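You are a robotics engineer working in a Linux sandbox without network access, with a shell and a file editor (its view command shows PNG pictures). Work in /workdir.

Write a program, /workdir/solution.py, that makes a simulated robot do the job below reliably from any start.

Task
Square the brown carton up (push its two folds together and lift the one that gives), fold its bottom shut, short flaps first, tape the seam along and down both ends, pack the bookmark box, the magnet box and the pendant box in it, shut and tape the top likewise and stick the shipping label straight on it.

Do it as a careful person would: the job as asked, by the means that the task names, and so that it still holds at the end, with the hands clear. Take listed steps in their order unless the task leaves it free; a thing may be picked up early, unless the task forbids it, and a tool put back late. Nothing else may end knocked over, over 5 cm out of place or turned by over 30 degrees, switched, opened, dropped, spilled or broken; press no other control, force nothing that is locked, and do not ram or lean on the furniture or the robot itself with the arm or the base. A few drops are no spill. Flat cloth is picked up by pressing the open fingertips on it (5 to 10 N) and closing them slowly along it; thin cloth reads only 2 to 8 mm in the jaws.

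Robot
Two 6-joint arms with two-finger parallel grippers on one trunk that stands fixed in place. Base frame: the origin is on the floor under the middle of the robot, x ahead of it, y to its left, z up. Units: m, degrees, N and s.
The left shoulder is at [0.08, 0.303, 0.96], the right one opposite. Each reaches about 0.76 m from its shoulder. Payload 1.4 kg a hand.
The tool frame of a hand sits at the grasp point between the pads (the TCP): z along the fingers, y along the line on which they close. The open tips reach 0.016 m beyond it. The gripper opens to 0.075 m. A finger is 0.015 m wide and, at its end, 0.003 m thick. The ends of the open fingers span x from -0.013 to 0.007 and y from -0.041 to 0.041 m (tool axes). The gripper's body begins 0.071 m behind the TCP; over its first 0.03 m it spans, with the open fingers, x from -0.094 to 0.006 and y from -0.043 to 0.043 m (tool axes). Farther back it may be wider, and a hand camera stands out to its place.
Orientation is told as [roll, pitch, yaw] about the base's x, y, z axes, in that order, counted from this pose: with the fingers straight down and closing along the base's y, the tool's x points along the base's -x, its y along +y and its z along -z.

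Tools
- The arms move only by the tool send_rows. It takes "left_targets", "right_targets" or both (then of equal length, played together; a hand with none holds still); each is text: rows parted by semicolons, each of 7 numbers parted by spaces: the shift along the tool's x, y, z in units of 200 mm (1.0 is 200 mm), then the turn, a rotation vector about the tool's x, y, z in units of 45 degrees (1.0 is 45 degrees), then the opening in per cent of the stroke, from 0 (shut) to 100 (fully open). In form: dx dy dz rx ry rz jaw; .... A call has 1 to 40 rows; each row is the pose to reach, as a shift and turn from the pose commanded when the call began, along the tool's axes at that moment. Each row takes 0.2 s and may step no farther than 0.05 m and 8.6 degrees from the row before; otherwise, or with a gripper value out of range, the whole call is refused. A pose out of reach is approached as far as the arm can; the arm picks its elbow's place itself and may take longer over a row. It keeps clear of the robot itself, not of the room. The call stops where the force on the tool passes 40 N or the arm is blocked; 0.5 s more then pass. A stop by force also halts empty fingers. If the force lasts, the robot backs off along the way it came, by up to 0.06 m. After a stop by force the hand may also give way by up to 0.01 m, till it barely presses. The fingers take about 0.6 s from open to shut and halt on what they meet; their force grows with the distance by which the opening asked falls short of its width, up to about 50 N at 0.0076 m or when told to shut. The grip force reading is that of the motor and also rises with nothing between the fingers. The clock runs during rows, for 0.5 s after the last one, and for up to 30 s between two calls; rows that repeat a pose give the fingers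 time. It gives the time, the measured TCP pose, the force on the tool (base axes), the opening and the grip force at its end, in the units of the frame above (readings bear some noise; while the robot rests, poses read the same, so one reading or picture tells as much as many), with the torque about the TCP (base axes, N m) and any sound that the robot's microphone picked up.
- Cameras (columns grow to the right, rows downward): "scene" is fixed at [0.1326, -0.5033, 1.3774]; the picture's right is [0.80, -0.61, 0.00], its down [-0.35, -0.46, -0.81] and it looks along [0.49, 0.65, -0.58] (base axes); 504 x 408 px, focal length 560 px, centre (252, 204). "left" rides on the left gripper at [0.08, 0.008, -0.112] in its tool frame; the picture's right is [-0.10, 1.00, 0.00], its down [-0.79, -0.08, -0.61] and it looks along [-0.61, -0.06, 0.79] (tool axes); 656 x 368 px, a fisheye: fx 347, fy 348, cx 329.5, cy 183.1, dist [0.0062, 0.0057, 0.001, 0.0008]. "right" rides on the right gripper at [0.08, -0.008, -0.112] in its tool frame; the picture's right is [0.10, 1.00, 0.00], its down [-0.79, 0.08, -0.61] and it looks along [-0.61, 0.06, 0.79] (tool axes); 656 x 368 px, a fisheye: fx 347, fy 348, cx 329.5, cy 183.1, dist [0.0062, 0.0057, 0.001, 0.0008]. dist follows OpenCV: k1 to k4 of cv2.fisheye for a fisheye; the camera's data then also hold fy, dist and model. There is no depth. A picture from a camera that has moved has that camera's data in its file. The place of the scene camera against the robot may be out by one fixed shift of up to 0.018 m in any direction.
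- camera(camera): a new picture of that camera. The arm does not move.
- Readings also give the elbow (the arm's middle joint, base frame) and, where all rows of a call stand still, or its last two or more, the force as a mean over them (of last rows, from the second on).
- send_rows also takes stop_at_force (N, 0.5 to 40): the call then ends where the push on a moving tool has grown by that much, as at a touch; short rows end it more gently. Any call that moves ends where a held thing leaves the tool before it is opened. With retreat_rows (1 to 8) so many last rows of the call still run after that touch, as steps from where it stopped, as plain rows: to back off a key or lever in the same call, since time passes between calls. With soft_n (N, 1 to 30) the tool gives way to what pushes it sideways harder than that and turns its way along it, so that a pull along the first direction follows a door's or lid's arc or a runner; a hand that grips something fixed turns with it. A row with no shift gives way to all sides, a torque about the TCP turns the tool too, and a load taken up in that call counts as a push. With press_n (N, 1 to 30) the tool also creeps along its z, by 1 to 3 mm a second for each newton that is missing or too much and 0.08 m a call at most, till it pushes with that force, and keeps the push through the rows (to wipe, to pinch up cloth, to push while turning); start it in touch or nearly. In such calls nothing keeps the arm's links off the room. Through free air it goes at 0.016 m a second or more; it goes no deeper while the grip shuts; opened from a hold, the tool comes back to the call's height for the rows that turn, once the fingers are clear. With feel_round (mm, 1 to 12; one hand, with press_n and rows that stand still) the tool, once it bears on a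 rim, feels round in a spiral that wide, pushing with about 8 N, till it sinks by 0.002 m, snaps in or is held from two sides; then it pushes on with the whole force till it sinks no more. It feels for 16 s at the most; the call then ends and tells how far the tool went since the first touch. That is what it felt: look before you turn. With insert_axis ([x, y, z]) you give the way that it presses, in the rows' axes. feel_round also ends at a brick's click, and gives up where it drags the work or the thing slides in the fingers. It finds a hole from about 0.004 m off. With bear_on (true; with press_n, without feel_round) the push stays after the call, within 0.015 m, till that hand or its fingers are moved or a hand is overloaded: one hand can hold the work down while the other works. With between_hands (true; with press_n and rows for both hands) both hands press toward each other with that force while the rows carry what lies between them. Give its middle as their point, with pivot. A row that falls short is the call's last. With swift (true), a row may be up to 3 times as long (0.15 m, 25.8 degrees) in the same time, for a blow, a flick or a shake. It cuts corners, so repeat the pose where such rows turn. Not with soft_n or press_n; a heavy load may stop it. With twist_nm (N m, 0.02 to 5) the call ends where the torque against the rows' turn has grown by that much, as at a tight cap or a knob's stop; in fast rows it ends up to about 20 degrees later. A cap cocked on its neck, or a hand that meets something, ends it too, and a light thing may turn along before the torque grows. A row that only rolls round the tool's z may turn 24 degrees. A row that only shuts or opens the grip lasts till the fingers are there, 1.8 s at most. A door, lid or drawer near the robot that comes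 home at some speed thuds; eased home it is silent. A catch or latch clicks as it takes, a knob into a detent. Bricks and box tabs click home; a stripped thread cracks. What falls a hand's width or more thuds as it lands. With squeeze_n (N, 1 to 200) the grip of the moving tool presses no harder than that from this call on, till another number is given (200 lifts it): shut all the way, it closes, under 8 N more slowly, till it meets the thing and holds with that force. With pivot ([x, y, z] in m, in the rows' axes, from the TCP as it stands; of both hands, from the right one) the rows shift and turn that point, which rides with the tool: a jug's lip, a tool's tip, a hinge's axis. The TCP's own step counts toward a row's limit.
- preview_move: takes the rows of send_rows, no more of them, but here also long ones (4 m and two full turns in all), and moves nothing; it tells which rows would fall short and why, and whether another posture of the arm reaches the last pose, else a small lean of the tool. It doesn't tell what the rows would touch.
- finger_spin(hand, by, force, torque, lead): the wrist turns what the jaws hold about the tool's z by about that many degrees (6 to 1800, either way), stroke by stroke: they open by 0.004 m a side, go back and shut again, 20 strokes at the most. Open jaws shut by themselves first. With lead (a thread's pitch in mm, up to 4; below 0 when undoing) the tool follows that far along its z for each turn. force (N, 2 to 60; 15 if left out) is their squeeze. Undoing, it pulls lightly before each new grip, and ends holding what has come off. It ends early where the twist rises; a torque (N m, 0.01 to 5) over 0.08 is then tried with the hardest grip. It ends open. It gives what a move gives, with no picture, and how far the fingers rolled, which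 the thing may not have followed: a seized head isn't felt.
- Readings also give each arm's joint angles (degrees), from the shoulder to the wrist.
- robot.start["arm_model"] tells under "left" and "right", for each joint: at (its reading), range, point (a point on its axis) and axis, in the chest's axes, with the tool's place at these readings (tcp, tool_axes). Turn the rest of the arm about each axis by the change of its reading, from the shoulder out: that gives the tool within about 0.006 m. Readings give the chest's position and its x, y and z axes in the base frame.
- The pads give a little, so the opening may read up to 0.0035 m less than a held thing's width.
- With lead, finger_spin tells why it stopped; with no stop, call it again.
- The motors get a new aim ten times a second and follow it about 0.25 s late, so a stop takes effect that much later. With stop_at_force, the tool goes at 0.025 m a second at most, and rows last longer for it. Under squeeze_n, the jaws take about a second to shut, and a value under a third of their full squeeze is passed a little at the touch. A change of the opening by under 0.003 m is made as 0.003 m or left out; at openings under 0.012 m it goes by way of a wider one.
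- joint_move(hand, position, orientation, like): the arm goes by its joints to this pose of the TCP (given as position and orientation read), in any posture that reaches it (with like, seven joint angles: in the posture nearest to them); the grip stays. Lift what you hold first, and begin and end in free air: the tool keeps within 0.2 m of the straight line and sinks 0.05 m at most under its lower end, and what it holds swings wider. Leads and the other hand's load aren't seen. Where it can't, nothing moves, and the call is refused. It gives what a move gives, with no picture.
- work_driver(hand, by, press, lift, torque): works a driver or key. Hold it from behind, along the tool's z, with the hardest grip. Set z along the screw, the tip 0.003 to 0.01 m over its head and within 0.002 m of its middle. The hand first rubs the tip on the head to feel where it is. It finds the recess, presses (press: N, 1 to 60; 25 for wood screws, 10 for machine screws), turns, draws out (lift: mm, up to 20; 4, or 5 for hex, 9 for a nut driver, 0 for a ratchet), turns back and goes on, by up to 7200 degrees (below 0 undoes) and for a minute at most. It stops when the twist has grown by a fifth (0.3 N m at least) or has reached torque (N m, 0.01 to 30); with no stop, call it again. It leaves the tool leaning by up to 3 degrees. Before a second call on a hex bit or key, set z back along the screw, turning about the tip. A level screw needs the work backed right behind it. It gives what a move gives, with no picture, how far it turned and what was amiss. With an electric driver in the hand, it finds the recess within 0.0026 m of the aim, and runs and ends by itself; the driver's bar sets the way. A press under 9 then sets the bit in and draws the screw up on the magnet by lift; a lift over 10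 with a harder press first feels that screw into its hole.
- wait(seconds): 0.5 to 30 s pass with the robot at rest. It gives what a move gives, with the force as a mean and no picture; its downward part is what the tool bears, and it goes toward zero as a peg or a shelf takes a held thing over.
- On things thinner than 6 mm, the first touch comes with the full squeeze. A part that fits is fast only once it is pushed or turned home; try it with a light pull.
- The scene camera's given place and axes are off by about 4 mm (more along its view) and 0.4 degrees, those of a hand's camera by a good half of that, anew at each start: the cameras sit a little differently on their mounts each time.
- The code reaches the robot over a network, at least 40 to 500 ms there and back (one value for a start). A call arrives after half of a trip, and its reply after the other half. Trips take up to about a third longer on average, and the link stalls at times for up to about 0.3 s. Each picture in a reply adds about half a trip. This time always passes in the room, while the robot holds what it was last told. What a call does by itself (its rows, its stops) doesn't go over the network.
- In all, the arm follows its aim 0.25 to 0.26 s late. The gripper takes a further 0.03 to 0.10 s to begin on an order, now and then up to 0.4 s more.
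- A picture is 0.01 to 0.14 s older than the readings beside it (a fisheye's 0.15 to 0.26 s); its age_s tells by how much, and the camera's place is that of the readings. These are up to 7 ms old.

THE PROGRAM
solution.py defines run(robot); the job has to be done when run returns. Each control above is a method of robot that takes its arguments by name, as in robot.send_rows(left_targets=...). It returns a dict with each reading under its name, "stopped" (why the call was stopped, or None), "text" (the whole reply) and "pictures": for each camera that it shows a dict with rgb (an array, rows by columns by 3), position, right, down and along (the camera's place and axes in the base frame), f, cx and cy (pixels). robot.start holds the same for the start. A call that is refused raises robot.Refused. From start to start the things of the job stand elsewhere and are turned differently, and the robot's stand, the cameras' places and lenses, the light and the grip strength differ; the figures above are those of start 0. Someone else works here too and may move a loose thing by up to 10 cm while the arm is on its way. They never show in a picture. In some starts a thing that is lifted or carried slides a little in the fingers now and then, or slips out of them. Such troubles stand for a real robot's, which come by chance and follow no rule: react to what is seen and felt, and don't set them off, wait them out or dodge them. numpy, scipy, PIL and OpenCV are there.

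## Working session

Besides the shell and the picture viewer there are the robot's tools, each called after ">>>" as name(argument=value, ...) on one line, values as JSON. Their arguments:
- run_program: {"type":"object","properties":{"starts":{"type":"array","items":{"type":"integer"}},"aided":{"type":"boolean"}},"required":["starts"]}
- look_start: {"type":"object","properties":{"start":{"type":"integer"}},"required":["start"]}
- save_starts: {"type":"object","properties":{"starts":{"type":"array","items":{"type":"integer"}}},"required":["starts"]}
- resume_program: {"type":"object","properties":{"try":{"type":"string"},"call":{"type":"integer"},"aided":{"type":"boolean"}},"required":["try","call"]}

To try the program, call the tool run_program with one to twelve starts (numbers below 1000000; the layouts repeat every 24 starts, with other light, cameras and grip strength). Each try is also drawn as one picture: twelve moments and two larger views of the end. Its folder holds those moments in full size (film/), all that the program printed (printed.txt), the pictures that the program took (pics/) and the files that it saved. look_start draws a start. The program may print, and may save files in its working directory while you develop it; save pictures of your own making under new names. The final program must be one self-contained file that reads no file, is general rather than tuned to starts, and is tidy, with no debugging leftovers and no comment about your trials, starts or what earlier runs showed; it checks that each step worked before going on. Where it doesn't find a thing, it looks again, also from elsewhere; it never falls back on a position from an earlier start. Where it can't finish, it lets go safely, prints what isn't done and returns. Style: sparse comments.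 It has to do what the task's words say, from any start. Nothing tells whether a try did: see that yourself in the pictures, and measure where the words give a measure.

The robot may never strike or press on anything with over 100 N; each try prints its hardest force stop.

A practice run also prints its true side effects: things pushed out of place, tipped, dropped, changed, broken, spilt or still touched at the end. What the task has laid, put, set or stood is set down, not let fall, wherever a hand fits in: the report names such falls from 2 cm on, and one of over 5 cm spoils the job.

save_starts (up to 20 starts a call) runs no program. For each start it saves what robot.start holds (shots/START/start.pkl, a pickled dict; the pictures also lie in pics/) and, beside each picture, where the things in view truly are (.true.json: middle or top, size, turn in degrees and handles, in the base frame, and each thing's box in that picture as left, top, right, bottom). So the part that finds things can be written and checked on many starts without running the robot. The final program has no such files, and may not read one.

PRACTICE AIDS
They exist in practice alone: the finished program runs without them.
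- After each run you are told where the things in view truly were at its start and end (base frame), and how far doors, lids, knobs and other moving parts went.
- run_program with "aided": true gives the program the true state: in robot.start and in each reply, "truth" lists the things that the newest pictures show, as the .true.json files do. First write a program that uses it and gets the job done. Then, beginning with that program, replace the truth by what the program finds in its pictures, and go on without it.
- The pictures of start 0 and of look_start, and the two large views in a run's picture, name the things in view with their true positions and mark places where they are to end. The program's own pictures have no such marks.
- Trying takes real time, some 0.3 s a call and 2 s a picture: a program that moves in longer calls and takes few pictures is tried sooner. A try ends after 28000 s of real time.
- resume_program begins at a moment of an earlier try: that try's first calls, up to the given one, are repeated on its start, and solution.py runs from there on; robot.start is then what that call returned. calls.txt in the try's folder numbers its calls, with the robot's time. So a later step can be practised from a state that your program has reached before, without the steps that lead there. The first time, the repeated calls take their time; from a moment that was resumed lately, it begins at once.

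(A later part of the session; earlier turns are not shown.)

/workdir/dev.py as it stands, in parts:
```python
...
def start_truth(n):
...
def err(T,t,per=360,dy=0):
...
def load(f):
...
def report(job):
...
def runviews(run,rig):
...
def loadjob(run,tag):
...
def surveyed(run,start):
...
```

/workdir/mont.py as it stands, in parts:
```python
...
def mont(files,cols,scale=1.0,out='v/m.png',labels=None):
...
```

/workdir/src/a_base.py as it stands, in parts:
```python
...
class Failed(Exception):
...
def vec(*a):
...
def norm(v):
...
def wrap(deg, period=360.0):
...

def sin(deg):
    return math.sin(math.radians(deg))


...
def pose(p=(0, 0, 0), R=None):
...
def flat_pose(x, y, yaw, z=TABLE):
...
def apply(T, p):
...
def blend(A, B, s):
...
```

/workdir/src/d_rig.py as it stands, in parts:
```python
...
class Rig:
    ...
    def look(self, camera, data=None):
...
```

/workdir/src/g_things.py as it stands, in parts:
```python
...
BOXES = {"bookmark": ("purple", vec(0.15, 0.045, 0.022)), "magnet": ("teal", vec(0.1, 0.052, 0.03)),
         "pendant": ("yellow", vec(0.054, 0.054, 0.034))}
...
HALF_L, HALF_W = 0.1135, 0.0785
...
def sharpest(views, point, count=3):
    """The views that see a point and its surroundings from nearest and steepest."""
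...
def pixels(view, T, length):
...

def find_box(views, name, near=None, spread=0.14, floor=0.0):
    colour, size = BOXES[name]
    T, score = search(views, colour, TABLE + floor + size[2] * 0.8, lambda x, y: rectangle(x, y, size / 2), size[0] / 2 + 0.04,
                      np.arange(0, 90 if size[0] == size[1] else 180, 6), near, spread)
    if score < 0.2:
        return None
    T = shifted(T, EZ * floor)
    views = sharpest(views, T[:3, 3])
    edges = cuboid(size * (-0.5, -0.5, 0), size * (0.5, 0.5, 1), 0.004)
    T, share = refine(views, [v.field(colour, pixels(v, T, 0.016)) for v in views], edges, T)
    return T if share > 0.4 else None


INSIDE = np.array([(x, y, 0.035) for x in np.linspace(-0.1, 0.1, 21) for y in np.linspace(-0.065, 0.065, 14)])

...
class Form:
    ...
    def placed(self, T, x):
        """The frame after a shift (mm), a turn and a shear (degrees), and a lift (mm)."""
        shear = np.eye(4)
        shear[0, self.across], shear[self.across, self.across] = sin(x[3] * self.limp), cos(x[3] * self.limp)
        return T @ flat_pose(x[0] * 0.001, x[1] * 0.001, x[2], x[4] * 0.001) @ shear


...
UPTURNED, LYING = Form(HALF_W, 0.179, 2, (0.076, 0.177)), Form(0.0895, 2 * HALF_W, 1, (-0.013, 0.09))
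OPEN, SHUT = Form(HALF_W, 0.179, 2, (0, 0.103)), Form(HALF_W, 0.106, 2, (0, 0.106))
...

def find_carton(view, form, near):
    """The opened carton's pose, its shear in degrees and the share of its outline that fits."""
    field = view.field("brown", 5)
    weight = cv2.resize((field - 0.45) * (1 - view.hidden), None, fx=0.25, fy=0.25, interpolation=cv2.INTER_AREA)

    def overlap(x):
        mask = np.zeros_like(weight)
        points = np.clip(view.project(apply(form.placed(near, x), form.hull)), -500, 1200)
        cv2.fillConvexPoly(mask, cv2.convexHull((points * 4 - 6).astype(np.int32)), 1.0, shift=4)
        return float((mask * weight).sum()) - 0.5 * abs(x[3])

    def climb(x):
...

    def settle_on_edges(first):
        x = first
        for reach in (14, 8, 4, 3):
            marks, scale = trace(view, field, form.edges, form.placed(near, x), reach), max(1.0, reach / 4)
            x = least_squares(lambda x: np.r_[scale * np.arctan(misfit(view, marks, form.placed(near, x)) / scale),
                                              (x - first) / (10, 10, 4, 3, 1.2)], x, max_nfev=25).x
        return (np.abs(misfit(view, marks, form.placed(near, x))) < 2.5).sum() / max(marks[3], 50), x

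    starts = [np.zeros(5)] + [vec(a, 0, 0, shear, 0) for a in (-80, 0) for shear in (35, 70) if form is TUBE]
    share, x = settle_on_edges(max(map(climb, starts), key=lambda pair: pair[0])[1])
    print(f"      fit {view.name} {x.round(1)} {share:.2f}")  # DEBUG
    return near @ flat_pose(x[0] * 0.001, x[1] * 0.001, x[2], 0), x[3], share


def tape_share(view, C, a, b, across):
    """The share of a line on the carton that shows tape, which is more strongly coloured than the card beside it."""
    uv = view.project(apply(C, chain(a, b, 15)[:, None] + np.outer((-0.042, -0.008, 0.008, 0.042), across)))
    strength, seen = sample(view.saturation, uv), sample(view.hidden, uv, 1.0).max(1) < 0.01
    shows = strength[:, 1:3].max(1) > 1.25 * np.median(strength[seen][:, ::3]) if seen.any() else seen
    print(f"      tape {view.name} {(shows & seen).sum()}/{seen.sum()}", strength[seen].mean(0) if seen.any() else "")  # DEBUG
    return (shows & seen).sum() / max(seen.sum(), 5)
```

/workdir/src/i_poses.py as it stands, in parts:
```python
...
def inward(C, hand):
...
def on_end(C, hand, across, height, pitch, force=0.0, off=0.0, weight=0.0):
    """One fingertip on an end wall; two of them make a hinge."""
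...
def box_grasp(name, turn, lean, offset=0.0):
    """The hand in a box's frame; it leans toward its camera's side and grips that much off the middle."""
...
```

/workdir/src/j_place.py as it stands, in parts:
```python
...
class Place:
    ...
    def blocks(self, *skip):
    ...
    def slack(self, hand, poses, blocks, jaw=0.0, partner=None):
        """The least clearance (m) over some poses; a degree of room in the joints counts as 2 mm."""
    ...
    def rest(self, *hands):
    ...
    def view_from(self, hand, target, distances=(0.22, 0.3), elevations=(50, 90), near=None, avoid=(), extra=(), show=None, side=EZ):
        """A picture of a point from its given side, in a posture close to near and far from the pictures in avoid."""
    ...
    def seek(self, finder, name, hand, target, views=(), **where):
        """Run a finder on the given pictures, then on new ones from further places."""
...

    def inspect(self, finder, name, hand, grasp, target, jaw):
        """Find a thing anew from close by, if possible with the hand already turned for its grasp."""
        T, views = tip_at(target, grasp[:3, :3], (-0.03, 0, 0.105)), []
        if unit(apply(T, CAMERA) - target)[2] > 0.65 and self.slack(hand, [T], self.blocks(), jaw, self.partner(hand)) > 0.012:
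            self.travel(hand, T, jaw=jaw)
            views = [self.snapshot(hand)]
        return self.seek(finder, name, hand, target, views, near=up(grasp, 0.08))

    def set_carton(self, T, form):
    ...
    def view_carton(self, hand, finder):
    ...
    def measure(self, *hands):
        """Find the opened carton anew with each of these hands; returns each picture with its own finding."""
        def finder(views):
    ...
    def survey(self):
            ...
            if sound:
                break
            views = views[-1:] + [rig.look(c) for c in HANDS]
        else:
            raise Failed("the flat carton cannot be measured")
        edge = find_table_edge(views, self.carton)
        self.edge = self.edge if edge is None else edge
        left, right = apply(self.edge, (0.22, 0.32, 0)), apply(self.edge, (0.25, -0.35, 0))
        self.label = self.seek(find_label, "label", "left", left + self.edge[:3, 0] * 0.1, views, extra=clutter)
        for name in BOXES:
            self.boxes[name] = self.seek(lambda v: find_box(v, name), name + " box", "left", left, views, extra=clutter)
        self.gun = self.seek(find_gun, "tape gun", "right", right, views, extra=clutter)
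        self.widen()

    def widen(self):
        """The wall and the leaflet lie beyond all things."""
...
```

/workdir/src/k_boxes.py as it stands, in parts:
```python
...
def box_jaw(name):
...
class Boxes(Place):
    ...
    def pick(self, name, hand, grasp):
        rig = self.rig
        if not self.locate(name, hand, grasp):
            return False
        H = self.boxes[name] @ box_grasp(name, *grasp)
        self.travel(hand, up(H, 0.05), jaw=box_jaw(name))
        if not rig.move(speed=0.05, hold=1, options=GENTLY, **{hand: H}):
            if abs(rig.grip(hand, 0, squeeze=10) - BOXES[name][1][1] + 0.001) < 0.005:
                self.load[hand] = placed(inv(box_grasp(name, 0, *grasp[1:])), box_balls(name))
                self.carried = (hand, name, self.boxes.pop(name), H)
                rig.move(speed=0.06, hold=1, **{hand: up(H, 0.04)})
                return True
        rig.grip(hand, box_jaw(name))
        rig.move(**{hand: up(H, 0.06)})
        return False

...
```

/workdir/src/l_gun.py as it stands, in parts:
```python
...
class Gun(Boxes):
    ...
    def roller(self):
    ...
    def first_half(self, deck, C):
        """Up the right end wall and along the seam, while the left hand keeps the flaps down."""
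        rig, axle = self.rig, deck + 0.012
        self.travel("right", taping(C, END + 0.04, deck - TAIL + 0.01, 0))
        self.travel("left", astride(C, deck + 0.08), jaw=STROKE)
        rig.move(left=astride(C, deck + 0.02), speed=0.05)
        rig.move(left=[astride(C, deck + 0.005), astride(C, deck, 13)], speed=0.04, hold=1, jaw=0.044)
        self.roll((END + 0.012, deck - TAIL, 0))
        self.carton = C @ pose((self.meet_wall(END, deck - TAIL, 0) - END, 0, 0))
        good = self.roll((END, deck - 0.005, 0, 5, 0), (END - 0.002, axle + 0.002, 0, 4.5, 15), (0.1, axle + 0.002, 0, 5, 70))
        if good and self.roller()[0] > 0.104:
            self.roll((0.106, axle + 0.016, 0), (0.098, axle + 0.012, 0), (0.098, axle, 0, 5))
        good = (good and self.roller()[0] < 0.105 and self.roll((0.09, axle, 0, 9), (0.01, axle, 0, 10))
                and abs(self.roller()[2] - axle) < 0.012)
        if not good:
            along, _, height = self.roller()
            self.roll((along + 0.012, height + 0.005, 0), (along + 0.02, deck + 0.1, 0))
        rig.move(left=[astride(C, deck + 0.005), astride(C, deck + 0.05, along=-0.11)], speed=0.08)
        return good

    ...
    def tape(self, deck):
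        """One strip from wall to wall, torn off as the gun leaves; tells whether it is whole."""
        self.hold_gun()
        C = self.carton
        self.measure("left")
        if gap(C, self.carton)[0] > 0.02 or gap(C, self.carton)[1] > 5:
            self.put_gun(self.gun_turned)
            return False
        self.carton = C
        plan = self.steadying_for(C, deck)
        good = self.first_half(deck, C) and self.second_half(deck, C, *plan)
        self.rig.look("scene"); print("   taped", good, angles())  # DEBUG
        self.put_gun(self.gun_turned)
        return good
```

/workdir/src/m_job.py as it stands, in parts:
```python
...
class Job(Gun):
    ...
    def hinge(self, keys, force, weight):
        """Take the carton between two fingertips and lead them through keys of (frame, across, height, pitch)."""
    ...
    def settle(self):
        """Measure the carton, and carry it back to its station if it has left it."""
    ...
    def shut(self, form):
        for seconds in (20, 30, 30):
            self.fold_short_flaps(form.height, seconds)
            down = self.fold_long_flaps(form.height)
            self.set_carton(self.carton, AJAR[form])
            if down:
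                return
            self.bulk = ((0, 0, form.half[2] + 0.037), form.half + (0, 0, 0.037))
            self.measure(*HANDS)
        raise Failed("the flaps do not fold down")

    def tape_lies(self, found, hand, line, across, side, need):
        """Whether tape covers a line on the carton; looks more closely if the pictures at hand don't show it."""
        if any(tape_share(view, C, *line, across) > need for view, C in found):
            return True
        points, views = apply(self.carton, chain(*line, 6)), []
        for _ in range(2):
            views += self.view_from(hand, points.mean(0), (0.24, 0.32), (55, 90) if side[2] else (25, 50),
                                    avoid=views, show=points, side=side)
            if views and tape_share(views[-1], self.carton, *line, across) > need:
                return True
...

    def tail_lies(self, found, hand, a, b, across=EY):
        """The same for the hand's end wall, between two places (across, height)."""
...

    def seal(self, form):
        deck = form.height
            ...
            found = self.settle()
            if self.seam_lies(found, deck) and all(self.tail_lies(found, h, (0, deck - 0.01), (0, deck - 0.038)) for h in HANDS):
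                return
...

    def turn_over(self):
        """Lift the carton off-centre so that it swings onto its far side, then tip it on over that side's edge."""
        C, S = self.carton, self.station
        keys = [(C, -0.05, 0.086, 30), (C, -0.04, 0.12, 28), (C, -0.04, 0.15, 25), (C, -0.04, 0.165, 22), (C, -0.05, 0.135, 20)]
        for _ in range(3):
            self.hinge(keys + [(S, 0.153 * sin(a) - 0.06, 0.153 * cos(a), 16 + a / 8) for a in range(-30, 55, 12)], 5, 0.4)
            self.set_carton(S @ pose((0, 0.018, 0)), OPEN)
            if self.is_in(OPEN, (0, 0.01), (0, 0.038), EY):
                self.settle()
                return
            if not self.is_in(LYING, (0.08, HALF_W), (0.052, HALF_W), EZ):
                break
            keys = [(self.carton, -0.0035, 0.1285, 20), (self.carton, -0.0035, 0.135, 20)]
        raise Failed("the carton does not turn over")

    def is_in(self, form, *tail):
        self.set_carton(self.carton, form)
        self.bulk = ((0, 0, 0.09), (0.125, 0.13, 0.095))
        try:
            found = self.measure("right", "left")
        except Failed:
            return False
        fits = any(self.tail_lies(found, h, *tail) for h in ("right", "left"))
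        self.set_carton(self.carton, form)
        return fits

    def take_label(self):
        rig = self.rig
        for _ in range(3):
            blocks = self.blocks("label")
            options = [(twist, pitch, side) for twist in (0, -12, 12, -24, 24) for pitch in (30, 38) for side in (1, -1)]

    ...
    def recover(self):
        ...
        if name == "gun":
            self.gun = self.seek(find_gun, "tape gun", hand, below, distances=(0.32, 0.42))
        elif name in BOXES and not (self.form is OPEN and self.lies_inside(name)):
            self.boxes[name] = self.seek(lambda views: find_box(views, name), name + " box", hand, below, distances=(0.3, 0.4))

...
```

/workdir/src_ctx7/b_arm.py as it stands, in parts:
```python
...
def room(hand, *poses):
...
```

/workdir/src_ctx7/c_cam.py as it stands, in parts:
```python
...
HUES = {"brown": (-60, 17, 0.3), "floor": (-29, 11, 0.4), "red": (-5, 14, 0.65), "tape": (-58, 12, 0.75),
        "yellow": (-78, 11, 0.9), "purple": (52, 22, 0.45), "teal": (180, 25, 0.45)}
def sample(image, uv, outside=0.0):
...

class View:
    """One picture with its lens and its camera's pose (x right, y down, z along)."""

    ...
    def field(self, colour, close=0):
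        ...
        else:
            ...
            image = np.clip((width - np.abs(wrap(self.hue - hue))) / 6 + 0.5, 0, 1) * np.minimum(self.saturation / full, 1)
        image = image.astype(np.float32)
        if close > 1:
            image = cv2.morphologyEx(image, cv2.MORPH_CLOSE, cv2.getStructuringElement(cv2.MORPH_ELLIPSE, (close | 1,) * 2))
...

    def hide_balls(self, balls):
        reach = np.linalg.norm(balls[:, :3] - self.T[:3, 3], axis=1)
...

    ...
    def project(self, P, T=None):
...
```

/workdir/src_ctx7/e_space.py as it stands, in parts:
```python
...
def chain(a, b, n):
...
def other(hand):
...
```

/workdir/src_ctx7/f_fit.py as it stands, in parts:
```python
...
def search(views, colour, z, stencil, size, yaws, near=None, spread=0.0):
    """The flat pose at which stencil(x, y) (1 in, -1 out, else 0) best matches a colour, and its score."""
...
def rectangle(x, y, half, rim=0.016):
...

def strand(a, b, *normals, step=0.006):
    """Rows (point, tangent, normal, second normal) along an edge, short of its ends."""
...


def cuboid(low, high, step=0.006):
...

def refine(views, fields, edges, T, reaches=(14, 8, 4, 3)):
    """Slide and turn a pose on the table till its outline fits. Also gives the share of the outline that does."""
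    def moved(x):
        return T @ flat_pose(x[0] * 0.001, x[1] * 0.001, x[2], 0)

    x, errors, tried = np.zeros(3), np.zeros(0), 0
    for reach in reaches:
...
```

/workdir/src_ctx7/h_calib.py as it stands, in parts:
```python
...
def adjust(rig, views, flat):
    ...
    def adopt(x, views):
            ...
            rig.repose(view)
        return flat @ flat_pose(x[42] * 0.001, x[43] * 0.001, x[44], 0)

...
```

View /workdir/v/m.png

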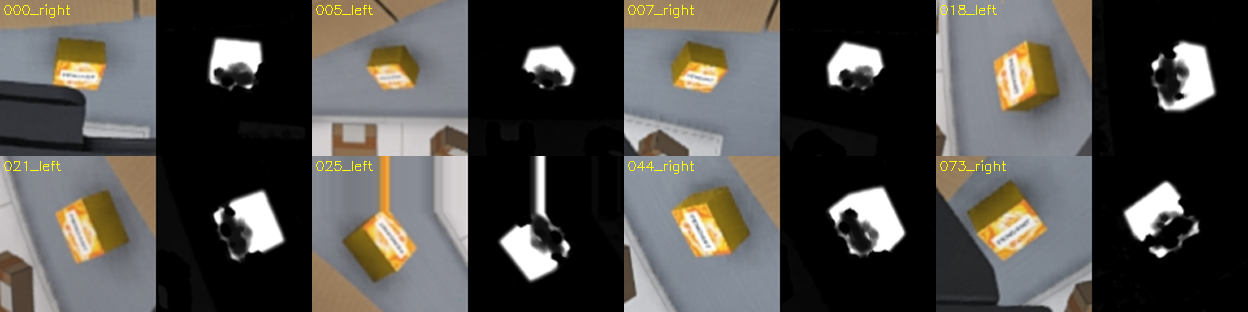

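```bash
cd /workdir && cat t11.py | head -30; cat > t31.py <<'E'
from dev import *
from mont import mont
ims=[];lab=[]
for n in range(0,40):
  st_=pickle.load(open(f'shots/{n}/start.pkl','rb'))
  for c in ('left','right'):
    tr={t['name']:t for t in json.load(open(f'shots/{n}/pics/000_{c}.true.json'))['things']}
    v=View(st_['pictures'][c])
    for k in BOXES:
      t=tr.get(k+' box')
      if t and (k=='pendant' or n%5==0):
        u=v.project(t['centre'])
        if 30<u[0]<626 and 30<u[1]<250:
          g=lambda im:cv2.getRectSubPix(im,(110,110),(float(u[0]),float(u[1])))
          gr=lambda f:np.dstack([(np.clip(g(f.astype(np.float32)),0,1)*255).astype(np.uint8)]*3)
          ims.append(np.hstack([g(v.rgb[...,::-1].copy()),gr(v.saturation),gr((v.light-np.median(g(v.light.astype(np.float32))))+0.5)])); lab.append(f'{n}{c[0]}')
print(len(ims)); mont(ims[:36],4,1,labels=lab)
E
python3 t31.py
```

```text
from dev import *
class R: pass
from multiprocessing import Pool
def err(T,t,per,dy=0):
    if T is None: return '   NONE      '
    if t is None: return '(%4.0f %4.0f %4.0f)'%(T[0,3]*1000,T[1,3]*1000,heading(T[:3,0]))
    return '%4.0f %4.0f %4.0f'%(*(T[:2,3]-t['centre'][:2])*1000,wrap(heading(T[:3,0])-t['yaw']-dy,per))
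def job(n):
    r=R(); r.start=pickle.load(open(f'shots/{n}/start.pkl','rb')); rig=Rig(r); T=start_truth(n); t0=time.time()
    V=[rig.look(c,r.start['pictures'][c]) for c in ('scene','left','right')]
    F=spot_flat(V); s=f'{n:2d} flat '+err(F,T.get('brown carton'),360)
    for k in BOXES: s+=f' |{k[0]} '+err(find_box(V[:1],k),T.get(k+' box'),90)
    s+=' |gun '+err(find_gun(V[:1]),T.get('red tape gun'),360)+' |lab '+err(find_label(V[:1]),T.get('shipping label'),360,90)
    s+=' |edge '+err(find_table_edge(V,F),None,360)+' %.1fs'%(time.time()-t0)
    if n in (0,14,22): cv2.imwrite(f'v/h{n}.png',np.hstack([cv2.resize((v.rgb[...,::-1]*(1-v.hidden[...,None]*vec(0.6,0,0.6))+v.hidden[...,None]*vec(0,50,0)).clip(0,255).astype('uint8'),(560,330)) for v in V]))
    return s
with Pool(2) as p: print('\n'.join(p.map(job,range(40))))
cv2.imwrite('v/m.png',np.vstack([cv2.imread(f'v/h{n}.png') for n in (0,14,22)]))
65
```

View /workdir/v/m.png

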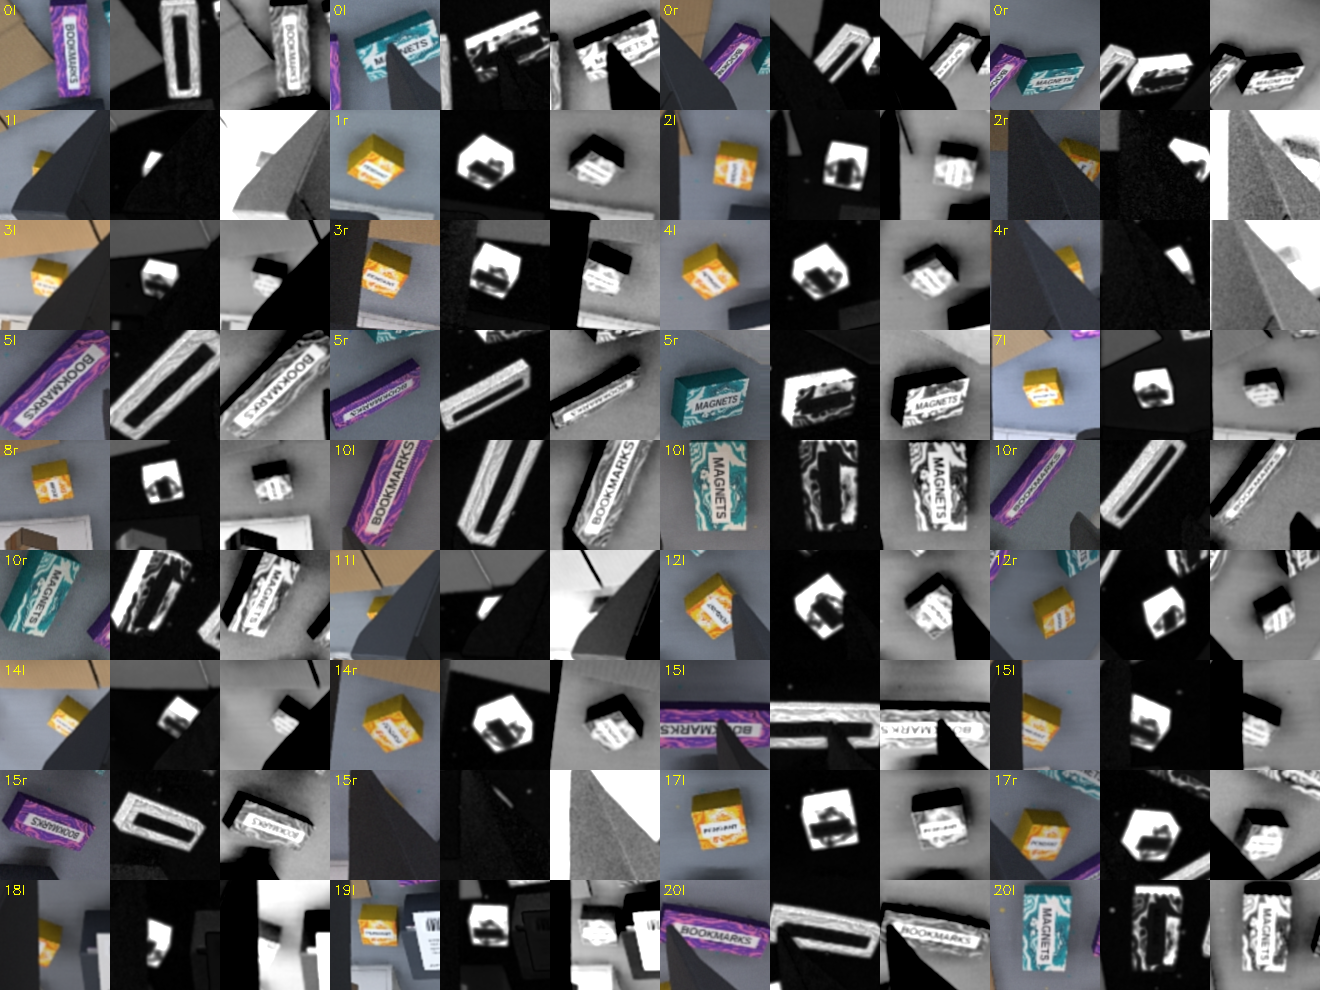

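```bash
cd /workdir && python3 - <<'E'
def sub(f,a,b):
    s=open('src/'+f).read(); assert s.count(a)==1,(f,a,s.count(a)); open('src/'+f,'w').write(s.replace(a,b))
def cut(f,a,b,new):
    s=open('src/'+f).read(); i=s.index(a); j=s.index(b,i); open('src/'+f,'w').write(s[:i]+new+s[j:])
sub('f_fit.py','''def strand(a, b''','''def coverage(view, field, shrink):
    """A function that tells how well the hull of some points covers the field and nothing else."""
    weight = cv2.resize((field - 0.45) * (1 - view.hidden), None, fx=1 / shrink, fy=1 / shrink, interpolation=cv2.INTER_AREA)

    def score(points):
        mask, uv = np.zeros(weight.shape, np.uint8), np.clip(view.project(points), -500, 1200)
        cv2.fillConvexPoly(mask, cv2.convexHull((((uv + 0.5) / shrink - 0.5) * 16).astype(np.int32)), 1, shift=4)
        return float(weight[mask > 0].sum())

    return score


def climb(score, x, moves):
    """The best score near x and where it is, by ever smaller moves."""
    best = score(x)
    for size in (4, 2, 1, 0.5):
        for _ in range(30):
            value, trial = max(((score(x + s * d), x + s * d) for s in (-size, size) for d in moves), key=lambda pair: pair[0])
            if value <= best:
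                break
            best, x = value, trial
    return best, x


def strand(a, b''')
cut('g_things.py','def find_box(','INSIDE =','''def box_field(view, colour, T):
    """A box's pixels: those of about its colour, and its print, which is brighter than the table round it."""
    ring = view.project(apply(T, [(r * cos(a), r * sin(a), 0) for r in (0.07, 0.1) for a in range(0, 360, 10)]))
    grey = (sample(view.saturation, ring) < 0.15) & (sample(view.hidden, ring, 1.0) < 0.01)
    table = np.median(sample(view.light, ring)[grey] if grey.any() else view.light)
    vivid = (np.abs(wrap(view.hue - HUES[colour][0])) < 40) * (view.saturation / HUES[colour][2] - 0.25) / 0.6
    return filled(np.clip(np.maximum(vivid, (view.light - table - 0.15) / 0.3), 0, 1), pixels(view, T, 0.01))


def find_box(views, name, near=None, spread=0.14):
    colour, size = BOXES[name]
    T, score = search(views, colour, TABLE + size[2] * 0.8, lambda x, y: rectangle(x, y, size / 2), size[0] / 2 + 0.04,
                      np.arange(0, 90 if size[0] == size[1] else 180, 6), near, spread)
    if score < 0.2:
        return None
    views = sharpest(views, T[:3, 3])
    fields = [box_field(v, colour, T) for v in views]
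    covers = [coverage(v, f, 2) for v, f in zip(views, fields)]
    corners = size * np.array([(x, y, z) for x in (-0.5, 0, 0.5) for y in (-0.5, 0.5) for z in (0, 1)])
    starts = [vec(0, 0, yaw) for yaw in ((0, -30, 30) if size[0] == size[1] else (0,))]
    x = max((climb(lambda x: sum(c(apply(slid(T, x), corners)) for c in covers), x, np.diag([3, 3, 2])) for x in starts),
            key=lambda pair: pair[0])[1]
    T, share = refine(views, fields, cuboid(size * (-0.5, -0.5, 0), size * (0.5, 0.5, 1), 0.004), slid(T, x), (6, 4, 3))
    print(f"      box {name} {len(views)} {score:.2f} {x} {share:.2f}")  # DEBUG
    return T if share > 0.45 else None


''')
cut('f_fit.py','def refine(','@@@' if 0 else '    x, errors, tried','''def slid(T, x):
    """A pose on the table after a shift (mm) and a turn (degrees)."""
    return T @ flat_pose(x[0] * 0.001, x[1] * 0.001, x[2], 0)


def refine(views, fields, edges, T, reaches=(14, 8, 4, 3)):
    """Slide and turn a pose on the table till its outline fits. Also gives the share of the outline that does."""
''')
s=open('src/f_fit.py').read().replace('moved(x)','slid(T, x)'); open('src/f_fit.py','w').write(s)
cut('c_cam.py','''        image = image.astype(np.float32)
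        if close''','''    def hide_balls''','''        return filled(image, close)

''')
sub('c_cam.py','''class View:''','''def filled(image, size):
    kernel = cv2.getStructuringElement(cv2.MORPH_ELLIPSE, (size | 1,) * 2)
    return cv2.morphologyEx(image.astype(np.float32), cv2.MORPH_CLOSE, kernel)


class View:''')
cut('g_things.py','''    weight = cv2.resize''','''    def settle_on_edges''','''    cover = coverage(view, field, 4)
    moves = np.vstack([np.diag([8, 8, 3, 3, 0])[:4], (-4, 0, 0, 3, 0)])

    def overlap(x):
        return cover(apply(form.placed(near, x), form.hull)) - 0.5 * abs(x[3]) if abs(x[3]) <= 88 else -1e9

''')
sub('g_things.py','max(map(climb, starts), key=lambda pair: pair[0])[1]','max((climb(overlap, x, moves) for x in starts), key=lambda pair: pair[0])[1]')
sub('g_things.py','return near @ flat_pose(x[0] * 0.001, x[1] * 0.001, x[2], 0), x[3], share','return slid(near, x), x[3], share')
sub('g_things.py','return T @ flat_pose(x[0] * 0.001, x[1] * 0.001, x[2], x[4] * 0.001) @ shear','return slid(T, x) @ pose((0, 0, x[4] * 0.001)) @ shear')
sub('h_calib.py','return flat @ flat_pose(x[42] * 0.001, x[43] * 0.001, x[44], 0)','return slid(flat, x[42:])')
sub('g_things.py','''    shows = strength[:, 1:3].max(1) > 1.25 * np.median(strength[seen][:, ::3]) if seen.any() else seen
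''','''    card = max(0.25, np.median(strength[seen][:, ::3].max(1))) if seen.any() else 1.0
    shows = strength[:, 1:3].max(1) > 1.25 * card
''')
sub('g_things.py','''def find_carton(''','''TAILS = {UPTURNED: ((0, 0.169), (0, 0.141), EY), LYING: ((0.08, HALF_W), (0.052, HALF_W), EZ),
         OPEN: ((0, 0.01), (0, 0.038), EY), SHUT: ((0, 0.096), (0, 0.068), EY)}


def tail_line(form, hand):
    """Where the tape's tail lies on the hand's end wall: its two ends and the way across it."""
    a, b, across = TAILS[form]
    return (MIRROR[hand] * HALF_L, *a), (MIRROR[hand] * HALF_L, *b), across


def find_carton(''')
cut('m_job.py','    def tape_lies','    def seal','''    def tape_lies(self, found, hand, line, side, need):
        """Whether tape covers a line on the carton; looks more closely if the pictures at hand don't show it."""
        if any(tape_share(view, C, *line) > need for view, C in found):
            return True
        points, views = apply(self.carton, chain(*line[:2], 6)), []
        for _ in range(2):
            views += self.view_from(hand, points.mean(0), (0.24, 0.32), (55, 90) if side[2] else (25, 50),
                                    avoid=views, show=points, side=side)
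            if views and tape_share(views[-1], self.carton, *line) > need:
                return True
        return False

    def tails_lie(self, found):
        return all(self.tape_lies([(view, C)], view.name, tail_line(self.form, view.name), -inward(C, view.name), 0.6)
                   for view, C in found)

    def seam_lies(self, found, deck):
        return self.tape_lies(found, "right", ((-0.1, 0, deck), (0.1, 0, deck), EY), EZ, 0.85)

''')
sub('m_job.py','all(self.tail_lies(found, h, (0, deck - 0.01), (0, deck - 0.038)) for h in HANDS)','self.tails_lie(found)')
cut('m_job.py','    def turn_over','    def take_label','''    def turn_over(self):
        """Lift the carton off-centre twice: it swings onto its far side, and from there onto its bottom."""
        S = self.station
        for _ in range(5):
            C = self.carton
            if self.form is UPTURNED:
                self.hinge([(C, -0.055, 0.106, 30), (C, -0.05, 0.14, 30), (C, -0.04, 0.17, 30), (C, -0.03, 0.186, 27),
                            (S, 0.005, 0.186, 22), (S, 0.0165, 0.14, 20), (S, 0.0165, 0.129, 20)], 5, 1.2)
            else:
                self.hinge([(C, -0.009, 0.0725, 32), (C, -0.009, 0.1, 32), (C, -0.005, 0.125, 32), (C, 0, 0.145, 30),
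                            (S, -0.012, 0.145, 18), (S, -0.006, 0.105, 18), (S, -0.006, 0.093, 18)], 5, 1.2)
            self.recognise()
            if self.form is OPEN:
                return self.settle()
            self.measure(*HANDS)
        raise Failed("the carton does not turn over")

    def recognise(self):
        """Tell from its outline and the tape's tails which way up the carton stands at its station."""
        self.carton, self.bulk = self.station, ((0, 0, 0.09), (0.125, 0.13, 0.095))
        views = [self.view_carton(h, lambda views: views[-1]) for h in ("right", "left")]
        guesses = []
        for form in (UPTURNED, LYING, OPEN):
            fits = [find_carton(view, form, self.station) for view in views]
            merit = sum(share + tape_share(view, C, *tail_line(form, view.name)) for view, (C, _, share) in zip(views, fits))
            guesses.append((merit, blend(fits[0][0], fits[1][0], 0.5), form))
        print("   merits", [round(g[0], 2) for g in guesses]); report(self)  # DEBUG
        self.set_carton(*max(guesses, key=lambda guess: guess[0])[1:])

''')
sub('k_boxes.py','''        H = self.boxes[name] @ box_grasp(name, *grasp)
        self.travel''','''        H = self.boxes[name] @ box_grasp(name, *grasp)
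        if self.slack(hand, [H, up(H, 0.05)], self.blocks(name), box_jaw(name)) < 0.003:
            return False
        self.travel''')
sub('l_gun.py','and abs(self.roller()[2] - axle) < 0.012)','and abs(self.roller()[2] - axle + 0.004) < 0.016)')
sub('m_job.py','''            if down:
                return
''','''            if down:
                self.settle()
                return
''')
sub('l_gun.py','gap(C, self.carton)[1] > 5:','gap(C, self.carton)[1] > 7:')
E
cat > t32.py <<'E'
from dev import *
from multiprocessing import Pool
import io,contextlib
class R: pass
def job(n):
  out=[]
  r=R(); r.start=pickle.load(open(f'shots/{n}/start.pkl','rb')); rig=Rig(r)
  V={c:rig.look(c,r.start['pictures'][c]) for c in ('scene','left','right')}
  for c,v in V.items():
    tr={t['name']:t for t in json.load(open(f'shots/{n}/pics/000_{c}.true.json'))['things']}
    for k in BOXES:
      t=tr.get(k+' box')
      u=v.project(t['centre']) if t else None
      vis=t is not None and sample(v.hidden,v.project(t['centre']+np.array([(0.03*cos(a),0.03*sin(a),0) for a in range(0,360,45)])),1.0).mean()<0.2
      b=io.StringIO(); t0=time.time()
      with contextlib.redirect_stdout(b): T=find_box([v],k)
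      tt=start_truth(n).get(k+' box')
      if vis or T is not None: out.append(f'{n}{c[0]} {k[0]} vis={int(vis)} '+err(T,tt,90)+' '+b.getvalue().split()[-1:].__repr__()+' %.1f'%(time.time()-t0))
  return out
with Pool(2) as p: L=sum(p.map(job,range(40)),[])
for k in 'bmp':
  for cs in ('s','lr'):
    A=[l for l in L if l.split()[1]==k and l.split()[0][-1] in cs]
    ok=[l for l in A if 'NONE' not in l and '(' not in l]
    E_=np.array([[float(x) for x in l.split()[3:6]] for l in ok])
    print(k,cs,len(A),'none',sum('NONE' in l for l in A),'median',np.median(np.abs(E_),0))
    for l in A:
      if 'NONE' in l or (l in ok and (abs(float(l.split()[5]))>8 or np.hypot(*map(float,l.split()[3:5]))>45)): print('    ',l)
E
python3 t32.py
```

```text
b s 22 none 0 median [10.5 17.   0.6]
     4s b vis=0 62 68 -7.6 ['0.76'] 0.3
     17s b vis=1 50 -46 -2.3 ['0.45'] 0.3
     18s b vis=0 -28 -46 -6.4 ['0.76'] 0.3
     26s b vis=0 24 -34 -16.9 ['0.72'] 0.3
     31s b vis=0 -24 -50 -39.2 ['0.56'] 0.3
     34s b vis=0 -187 -138 18.8 ['0.46'] 0.3
b lr 77 none 0 median [11. 14.  2.]
     2r b vis=1 -3 52 1.2 ['0.57'] 0.3
     6r b vis=0 -11 -45 1.1 ['1.04'] 0.3
     9r b vis=1 48 22 -1.2 ['0.74'] 0.3
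     14r b vis=1 51 73 3.3 ['0.88'] 0.3
     19r b vis=1 -27 -51 2.2 ['0.71'] 0.3
     22r b vis=0 -43 -41 10.4 ['0.74'] 0.3
     26r b vis=1 1 52 0.4 ['0.51'] 0.3
     32r b vis=1 -29 -38 4.2 ['0.88'] 0.3
     33r b vis=1 56 54 -4.7 ['0.85'] 0.3
     38r b vis=1 30 60 -0.1 ['0.50'] 0.2
m s 21 none 1 median [ 7.5 13.5  1.2]
     6s m vis=0 -1 -6 13.3 ['0.76'] 0.3
     10s m vis=0 -15 -8 33.8 ['0.48'] 0.3
     14s m vis=0 -14 26 -10.6 ['1.24'] 0.4
     22s m vis=1 NONE ['0.00'] 0.3
m lr 76 none 0 median [ 8.5  13.5   1.75]
     0r m vis=1 40 36 -8.7 ['0.78'] 0.3
     11r m vis=1 5 46 2.3 ['0.58'] 0.3
     22r m vis=1 -38 -47 4.8 ['0.70'] 0.3
     24l m vis=0 -1 55 4.8 ['0.82'] 0.3
     24r m vis=1 51 46 -7.8 ['0.74'] 0.3
     33r m vis=1 36 31 -3.0 ['0.95'] 0.3
p s 35 none 0 median [ 7.  11.   0.7]
p lr 49 none 0 median [11.  13.   2.5]
     0r p vis=0 -15 -10 -8.2 ['1.00'] 0.2
     1l p vis=0 21 -10 11.3 ['0.64'] 0.2
     9r p vis=1 60 3 -4.1 ['0.96'] 0.2
     13l p vis=0 34 -41 4.7 ['1.00'] 0.2
     24l p vis=0 9 46 4.9 ['0.96'] 0.2
     24r p vis=0 -6 -9 -10.5 ['0.52'] 0.2
     33r p vis=1 56 7 -7.3 ['0.96'] 0.2
     39r p vis=1 -33 -20 -9.3 ['0.85'] 0.2
```

```bash
cd /workdir && cat > ed.py <<'E'
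def sub(f,a,b):
    s=open('/workdir/src/'+f).read(); assert s.count(a)==1,(f,a,s.count(a)); open('/workdir/src/'+f,'w').write(s.replace(a,b))
def cut(f,a,b,new):
    s=open('/workdir/src/'+f).read(); i=s.index(a); j=s.index(b,i) if b else len(s); open('/workdir/src/'+f,'w').write(s[:i]+new+s[j:])
E
python3 - <<'E'
from ed import *
sub('j_place.py','''    def inspect(self''','''    def hunt(self, finder, name, near, views=(), extra=()):
        """Like seek, but all over the table, beginning near a point."""
        views = list(views)
        spots = [apply(self.edge, (x, y, 0)) for x in (0.1, 0.3) for y in (-0.42, -0.14, 0.14, 0.36)]
        spots = [near] + sorted(spots, key=lambda spot: norm(spot - near))
        found = finder(views) if views else None
        while found is None and spots:
            spot = spots.pop(0)
            hand = HANDS[int(spot[1] < 0)]
            self.rest(other(hand))
            new = self.view_from(hand, spot, (0.28, 0.42), (42, 90), extra=extra)
            views += new
            found = finder(new) if new else None
            found = finder(views) if found is None and len(views) > 1 else found
        if found is None:
            raise Failed(f"the {name} is not to be seen")
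        return found

    def inspect(self''')
cut('j_place.py','        self.label = self.seek(find_label','        self.widen()','''        self.label = self.hunt(find_label, "label", left + self.edge[:3, 0] * 0.1, views, clutter)
        for name in BOXES:
            self.boxes[name] = self.hunt(lambda v: find_box(v, name), name + " box", left, views, clutter)
        self.gun = self.hunt(find_gun, "tape gun", right, views, clutter)
''')
sub('m_job.py','self.seek(find_gun, "tape gun", hand, below, distances=(0.32, 0.42))','self.hunt(find_gun, "tape gun", below)')
sub('m_job.py','self.seek(lambda views: find_box(views, name), name + " box", hand, below, distances=(0.3, 0.4))','self.hunt(lambda views: find_box(views, name), name + " box", below)')
E
cat > t30.py <<'E'
from dev import *
for s in (6,2,3):
  rig,named,T=surveyed('062',s)
  views=[v for _,v in named][:22]
  for k in BOXES: print(k,err(find_box(views,k),start_truth(s)[k+' box'],90))
j=loadjob('062_start2','5')
for name,v in runviews('062_start2',j.rig):
  if int(name.split('_')[0])>330 and int(name.split('_')[0])<345:
    out=[]
    for form in (UPTURNED,LYING,OPEN):
        C,_,share=find_carton(v,form,j.station); out.append((round(share,2),round(tape_share(v,C,*tail_line(form,v.name)),2)))
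    print(name,out)
for form in (UPTURNED,):
  S=j.station; C=S
  for keys in ([(C, -0.055, 0.106, 30), (C, -0.05, 0.14, 30), (C, -0.04, 0.17, 30), (C, -0.03, 0.186, 27),(S, 0.005, 0.186, 22), (S, 0.0165, 0.14, 20), (S, 0.0165, 0.129, 20)],[(C, -0.009, 0.0725, 32), (C, -0.009, 0.1, 32), (C, -0.005, 0.125, 32), (C, 0, 0.145, 30),(S, -0.012, 0.145, 18), (S, -0.006, 0.105, 18), (S, -0.006, 0.093, 18)]):
    for S2 in (flat_pose(0.42,-0.15,-89),flat_pose(0.48,-0.13,-85)): print([[round(room(h,on_end(S2,h,*k[1:],5,0,1.2))) for k in keys] for h in HANDS])
E
python3 t30.py | grep -v "fit \|calib\|tape "
```

```text
      box bookmark 3 0.42 [ 15.  -22.5 -13. ] 0.96
bookmark -8 7 1.0
      box magnet 3 0.39 [19.5 31.5 10. ] 0.94
magnet -8 5 0.5
      box pendant 3 0.68 [31.5  0.   0. ] 0.98
pendant -2 9 0.2
      box bookmark 3 0.55 [  9. -24.   1.] 0.59
bookmark -1 -14 -1.7
      box magnet 3 0.47 [ 9.  28.5  6. ] 0.60
magnet -1 -11 -1.6
      box pendant 3 0.50 [30.  0. 20.] 0.44
pendant NONE
      box bookmark 3 0.49 [ 1.5  0.  -3. ] 1.00
bookmark -7 1 -0.5
      box magnet 3 0.35 [ 9.  25.5 25. ] 0.99
magnet -8 -0 -0.2
      box pendant 3 0.61 [  1.5 -33.    3. ] 0.91
pendant -8 -1 1.0
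333_left [(np.float64(0.57), np.float64(0.0)), (np.float64(0.89), np.float64(1.0)), (np.float64(0.55), np.float64(0.0))]
336_left [(np.float64(0.65), np.float64(0.0)), (np.float64(0.65), np.float64(1.0)), (np.float64(0.61), np.float64(0.0))]
339_right [(np.float64(0.66), np.float64(0.0)), (np.float64(0.85), np.float64(1.0)), (np.float64(0.74), np.float64(0.0))]
343_left [(np.float64(0.38), np.float64(0.0)), (np.float64(0.77), np.float64(1.0)), (np.float64(0.39), np.float64(0.0))]
[[52, 57, 62, 69, 64, 68, 69], [34, 39, 46, 53, 47, 54, 54]]
[[59, 64, 69, 70, 57, 58, 59], [50, 53, 53, 52, 42, 48, 50]]
[[57, 59, 62, 67, 70, 71, 70], [39, 41, 45, 50, 51, 54, 54]]
[[65, 67, 70, 71, 63, 66, 67], [54, 54, 54, 54, 46, 54, 54]]
```

```bash
cd /workdir && python3 - <<'E'
from ed import *
cut('g_things.py','''    views = sharpest(views, T[:3, 3])
    fields = [box_field''','INSIDE =','''    views = sharpest(views, T[:3, 3])
    corners = size * np.array([(x, y, z) for x in (-0.5, 0, 0.5) for y in (-0.5, 0.5) for z in (0, 1)])
    starts = [vec(0, 0, yaw) for yaw in ((0, -30, 30) if size[0] == size[1] else (0,))]
    for some in (views, views[:1])[:len(views)]:
        fields = [box_field(v, colour, T) for v in some]
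        covers = [coverage(v, f, 2) for v, f in zip(some, fields)]
        x = highest(climb(lambda x: sum(c(apply(slid(T, x), corners)) for c in covers), x, np.diag([3, 3, 2])) for x in starts)[1]
        found, share = refine(some, fields, cuboid(size * (-0.5, -0.5, 0), size * (0.5, 0.5, 1), 0.004), slid(T, x), (6, 4, 3))
        print(f"      box {name} {len(some)} {score:.2f} {x} {share:.2f}")  # DEBUG
        if share > 0.45:
            return found
    return None


''')
sub('a_base.py','def sin(deg)','''def highest(entries):
    return max(entries, key=lambda entry: entry[0])


def sin(deg)''')
sub('f_fit.py','max(((score(x + s * d), x + s * d) for s in (-size, size) for d in moves), key=lambda pair: pair[0])','highest((score(x + s * d), x + s * d) for s in (-size, size) for d in moves)')
sub('g_things.py','max((climb(overlap, x, moves) for x in starts), key=lambda pair: pair[0])[1]','highest(climb(overlap, x, moves) for x in starts)[1]')
sub('m_job.py','max(guesses, key=lambda guess: guess[0])[1:]','highest(guesses)[1:]')
E
python3 t30.py | grep -v "fit \|calib\|tape " | head -20 | grep -v "  box"; python3 -m pyflakes src/*.py 2>&1 | head -3
```

```text
bookmark -8 7 1.0
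magnet -8 5 0.5
pendant -2 9 0.2
bookmark -1 -14 -1.7
magnet -1 -11 -1.6
pendant -8 -13 -2.3
bookmark -7 1 -0.5
magnet -8 -0 -0.2
pendant -8 -1 1.0
333_left [(np.float64(0.57), np.float64(0.0)), (np.float64(0.89), np.float64(1.0)), (np.float64(0.55), np.float64(0.0))]
python3.13: No module named pyflakes
```

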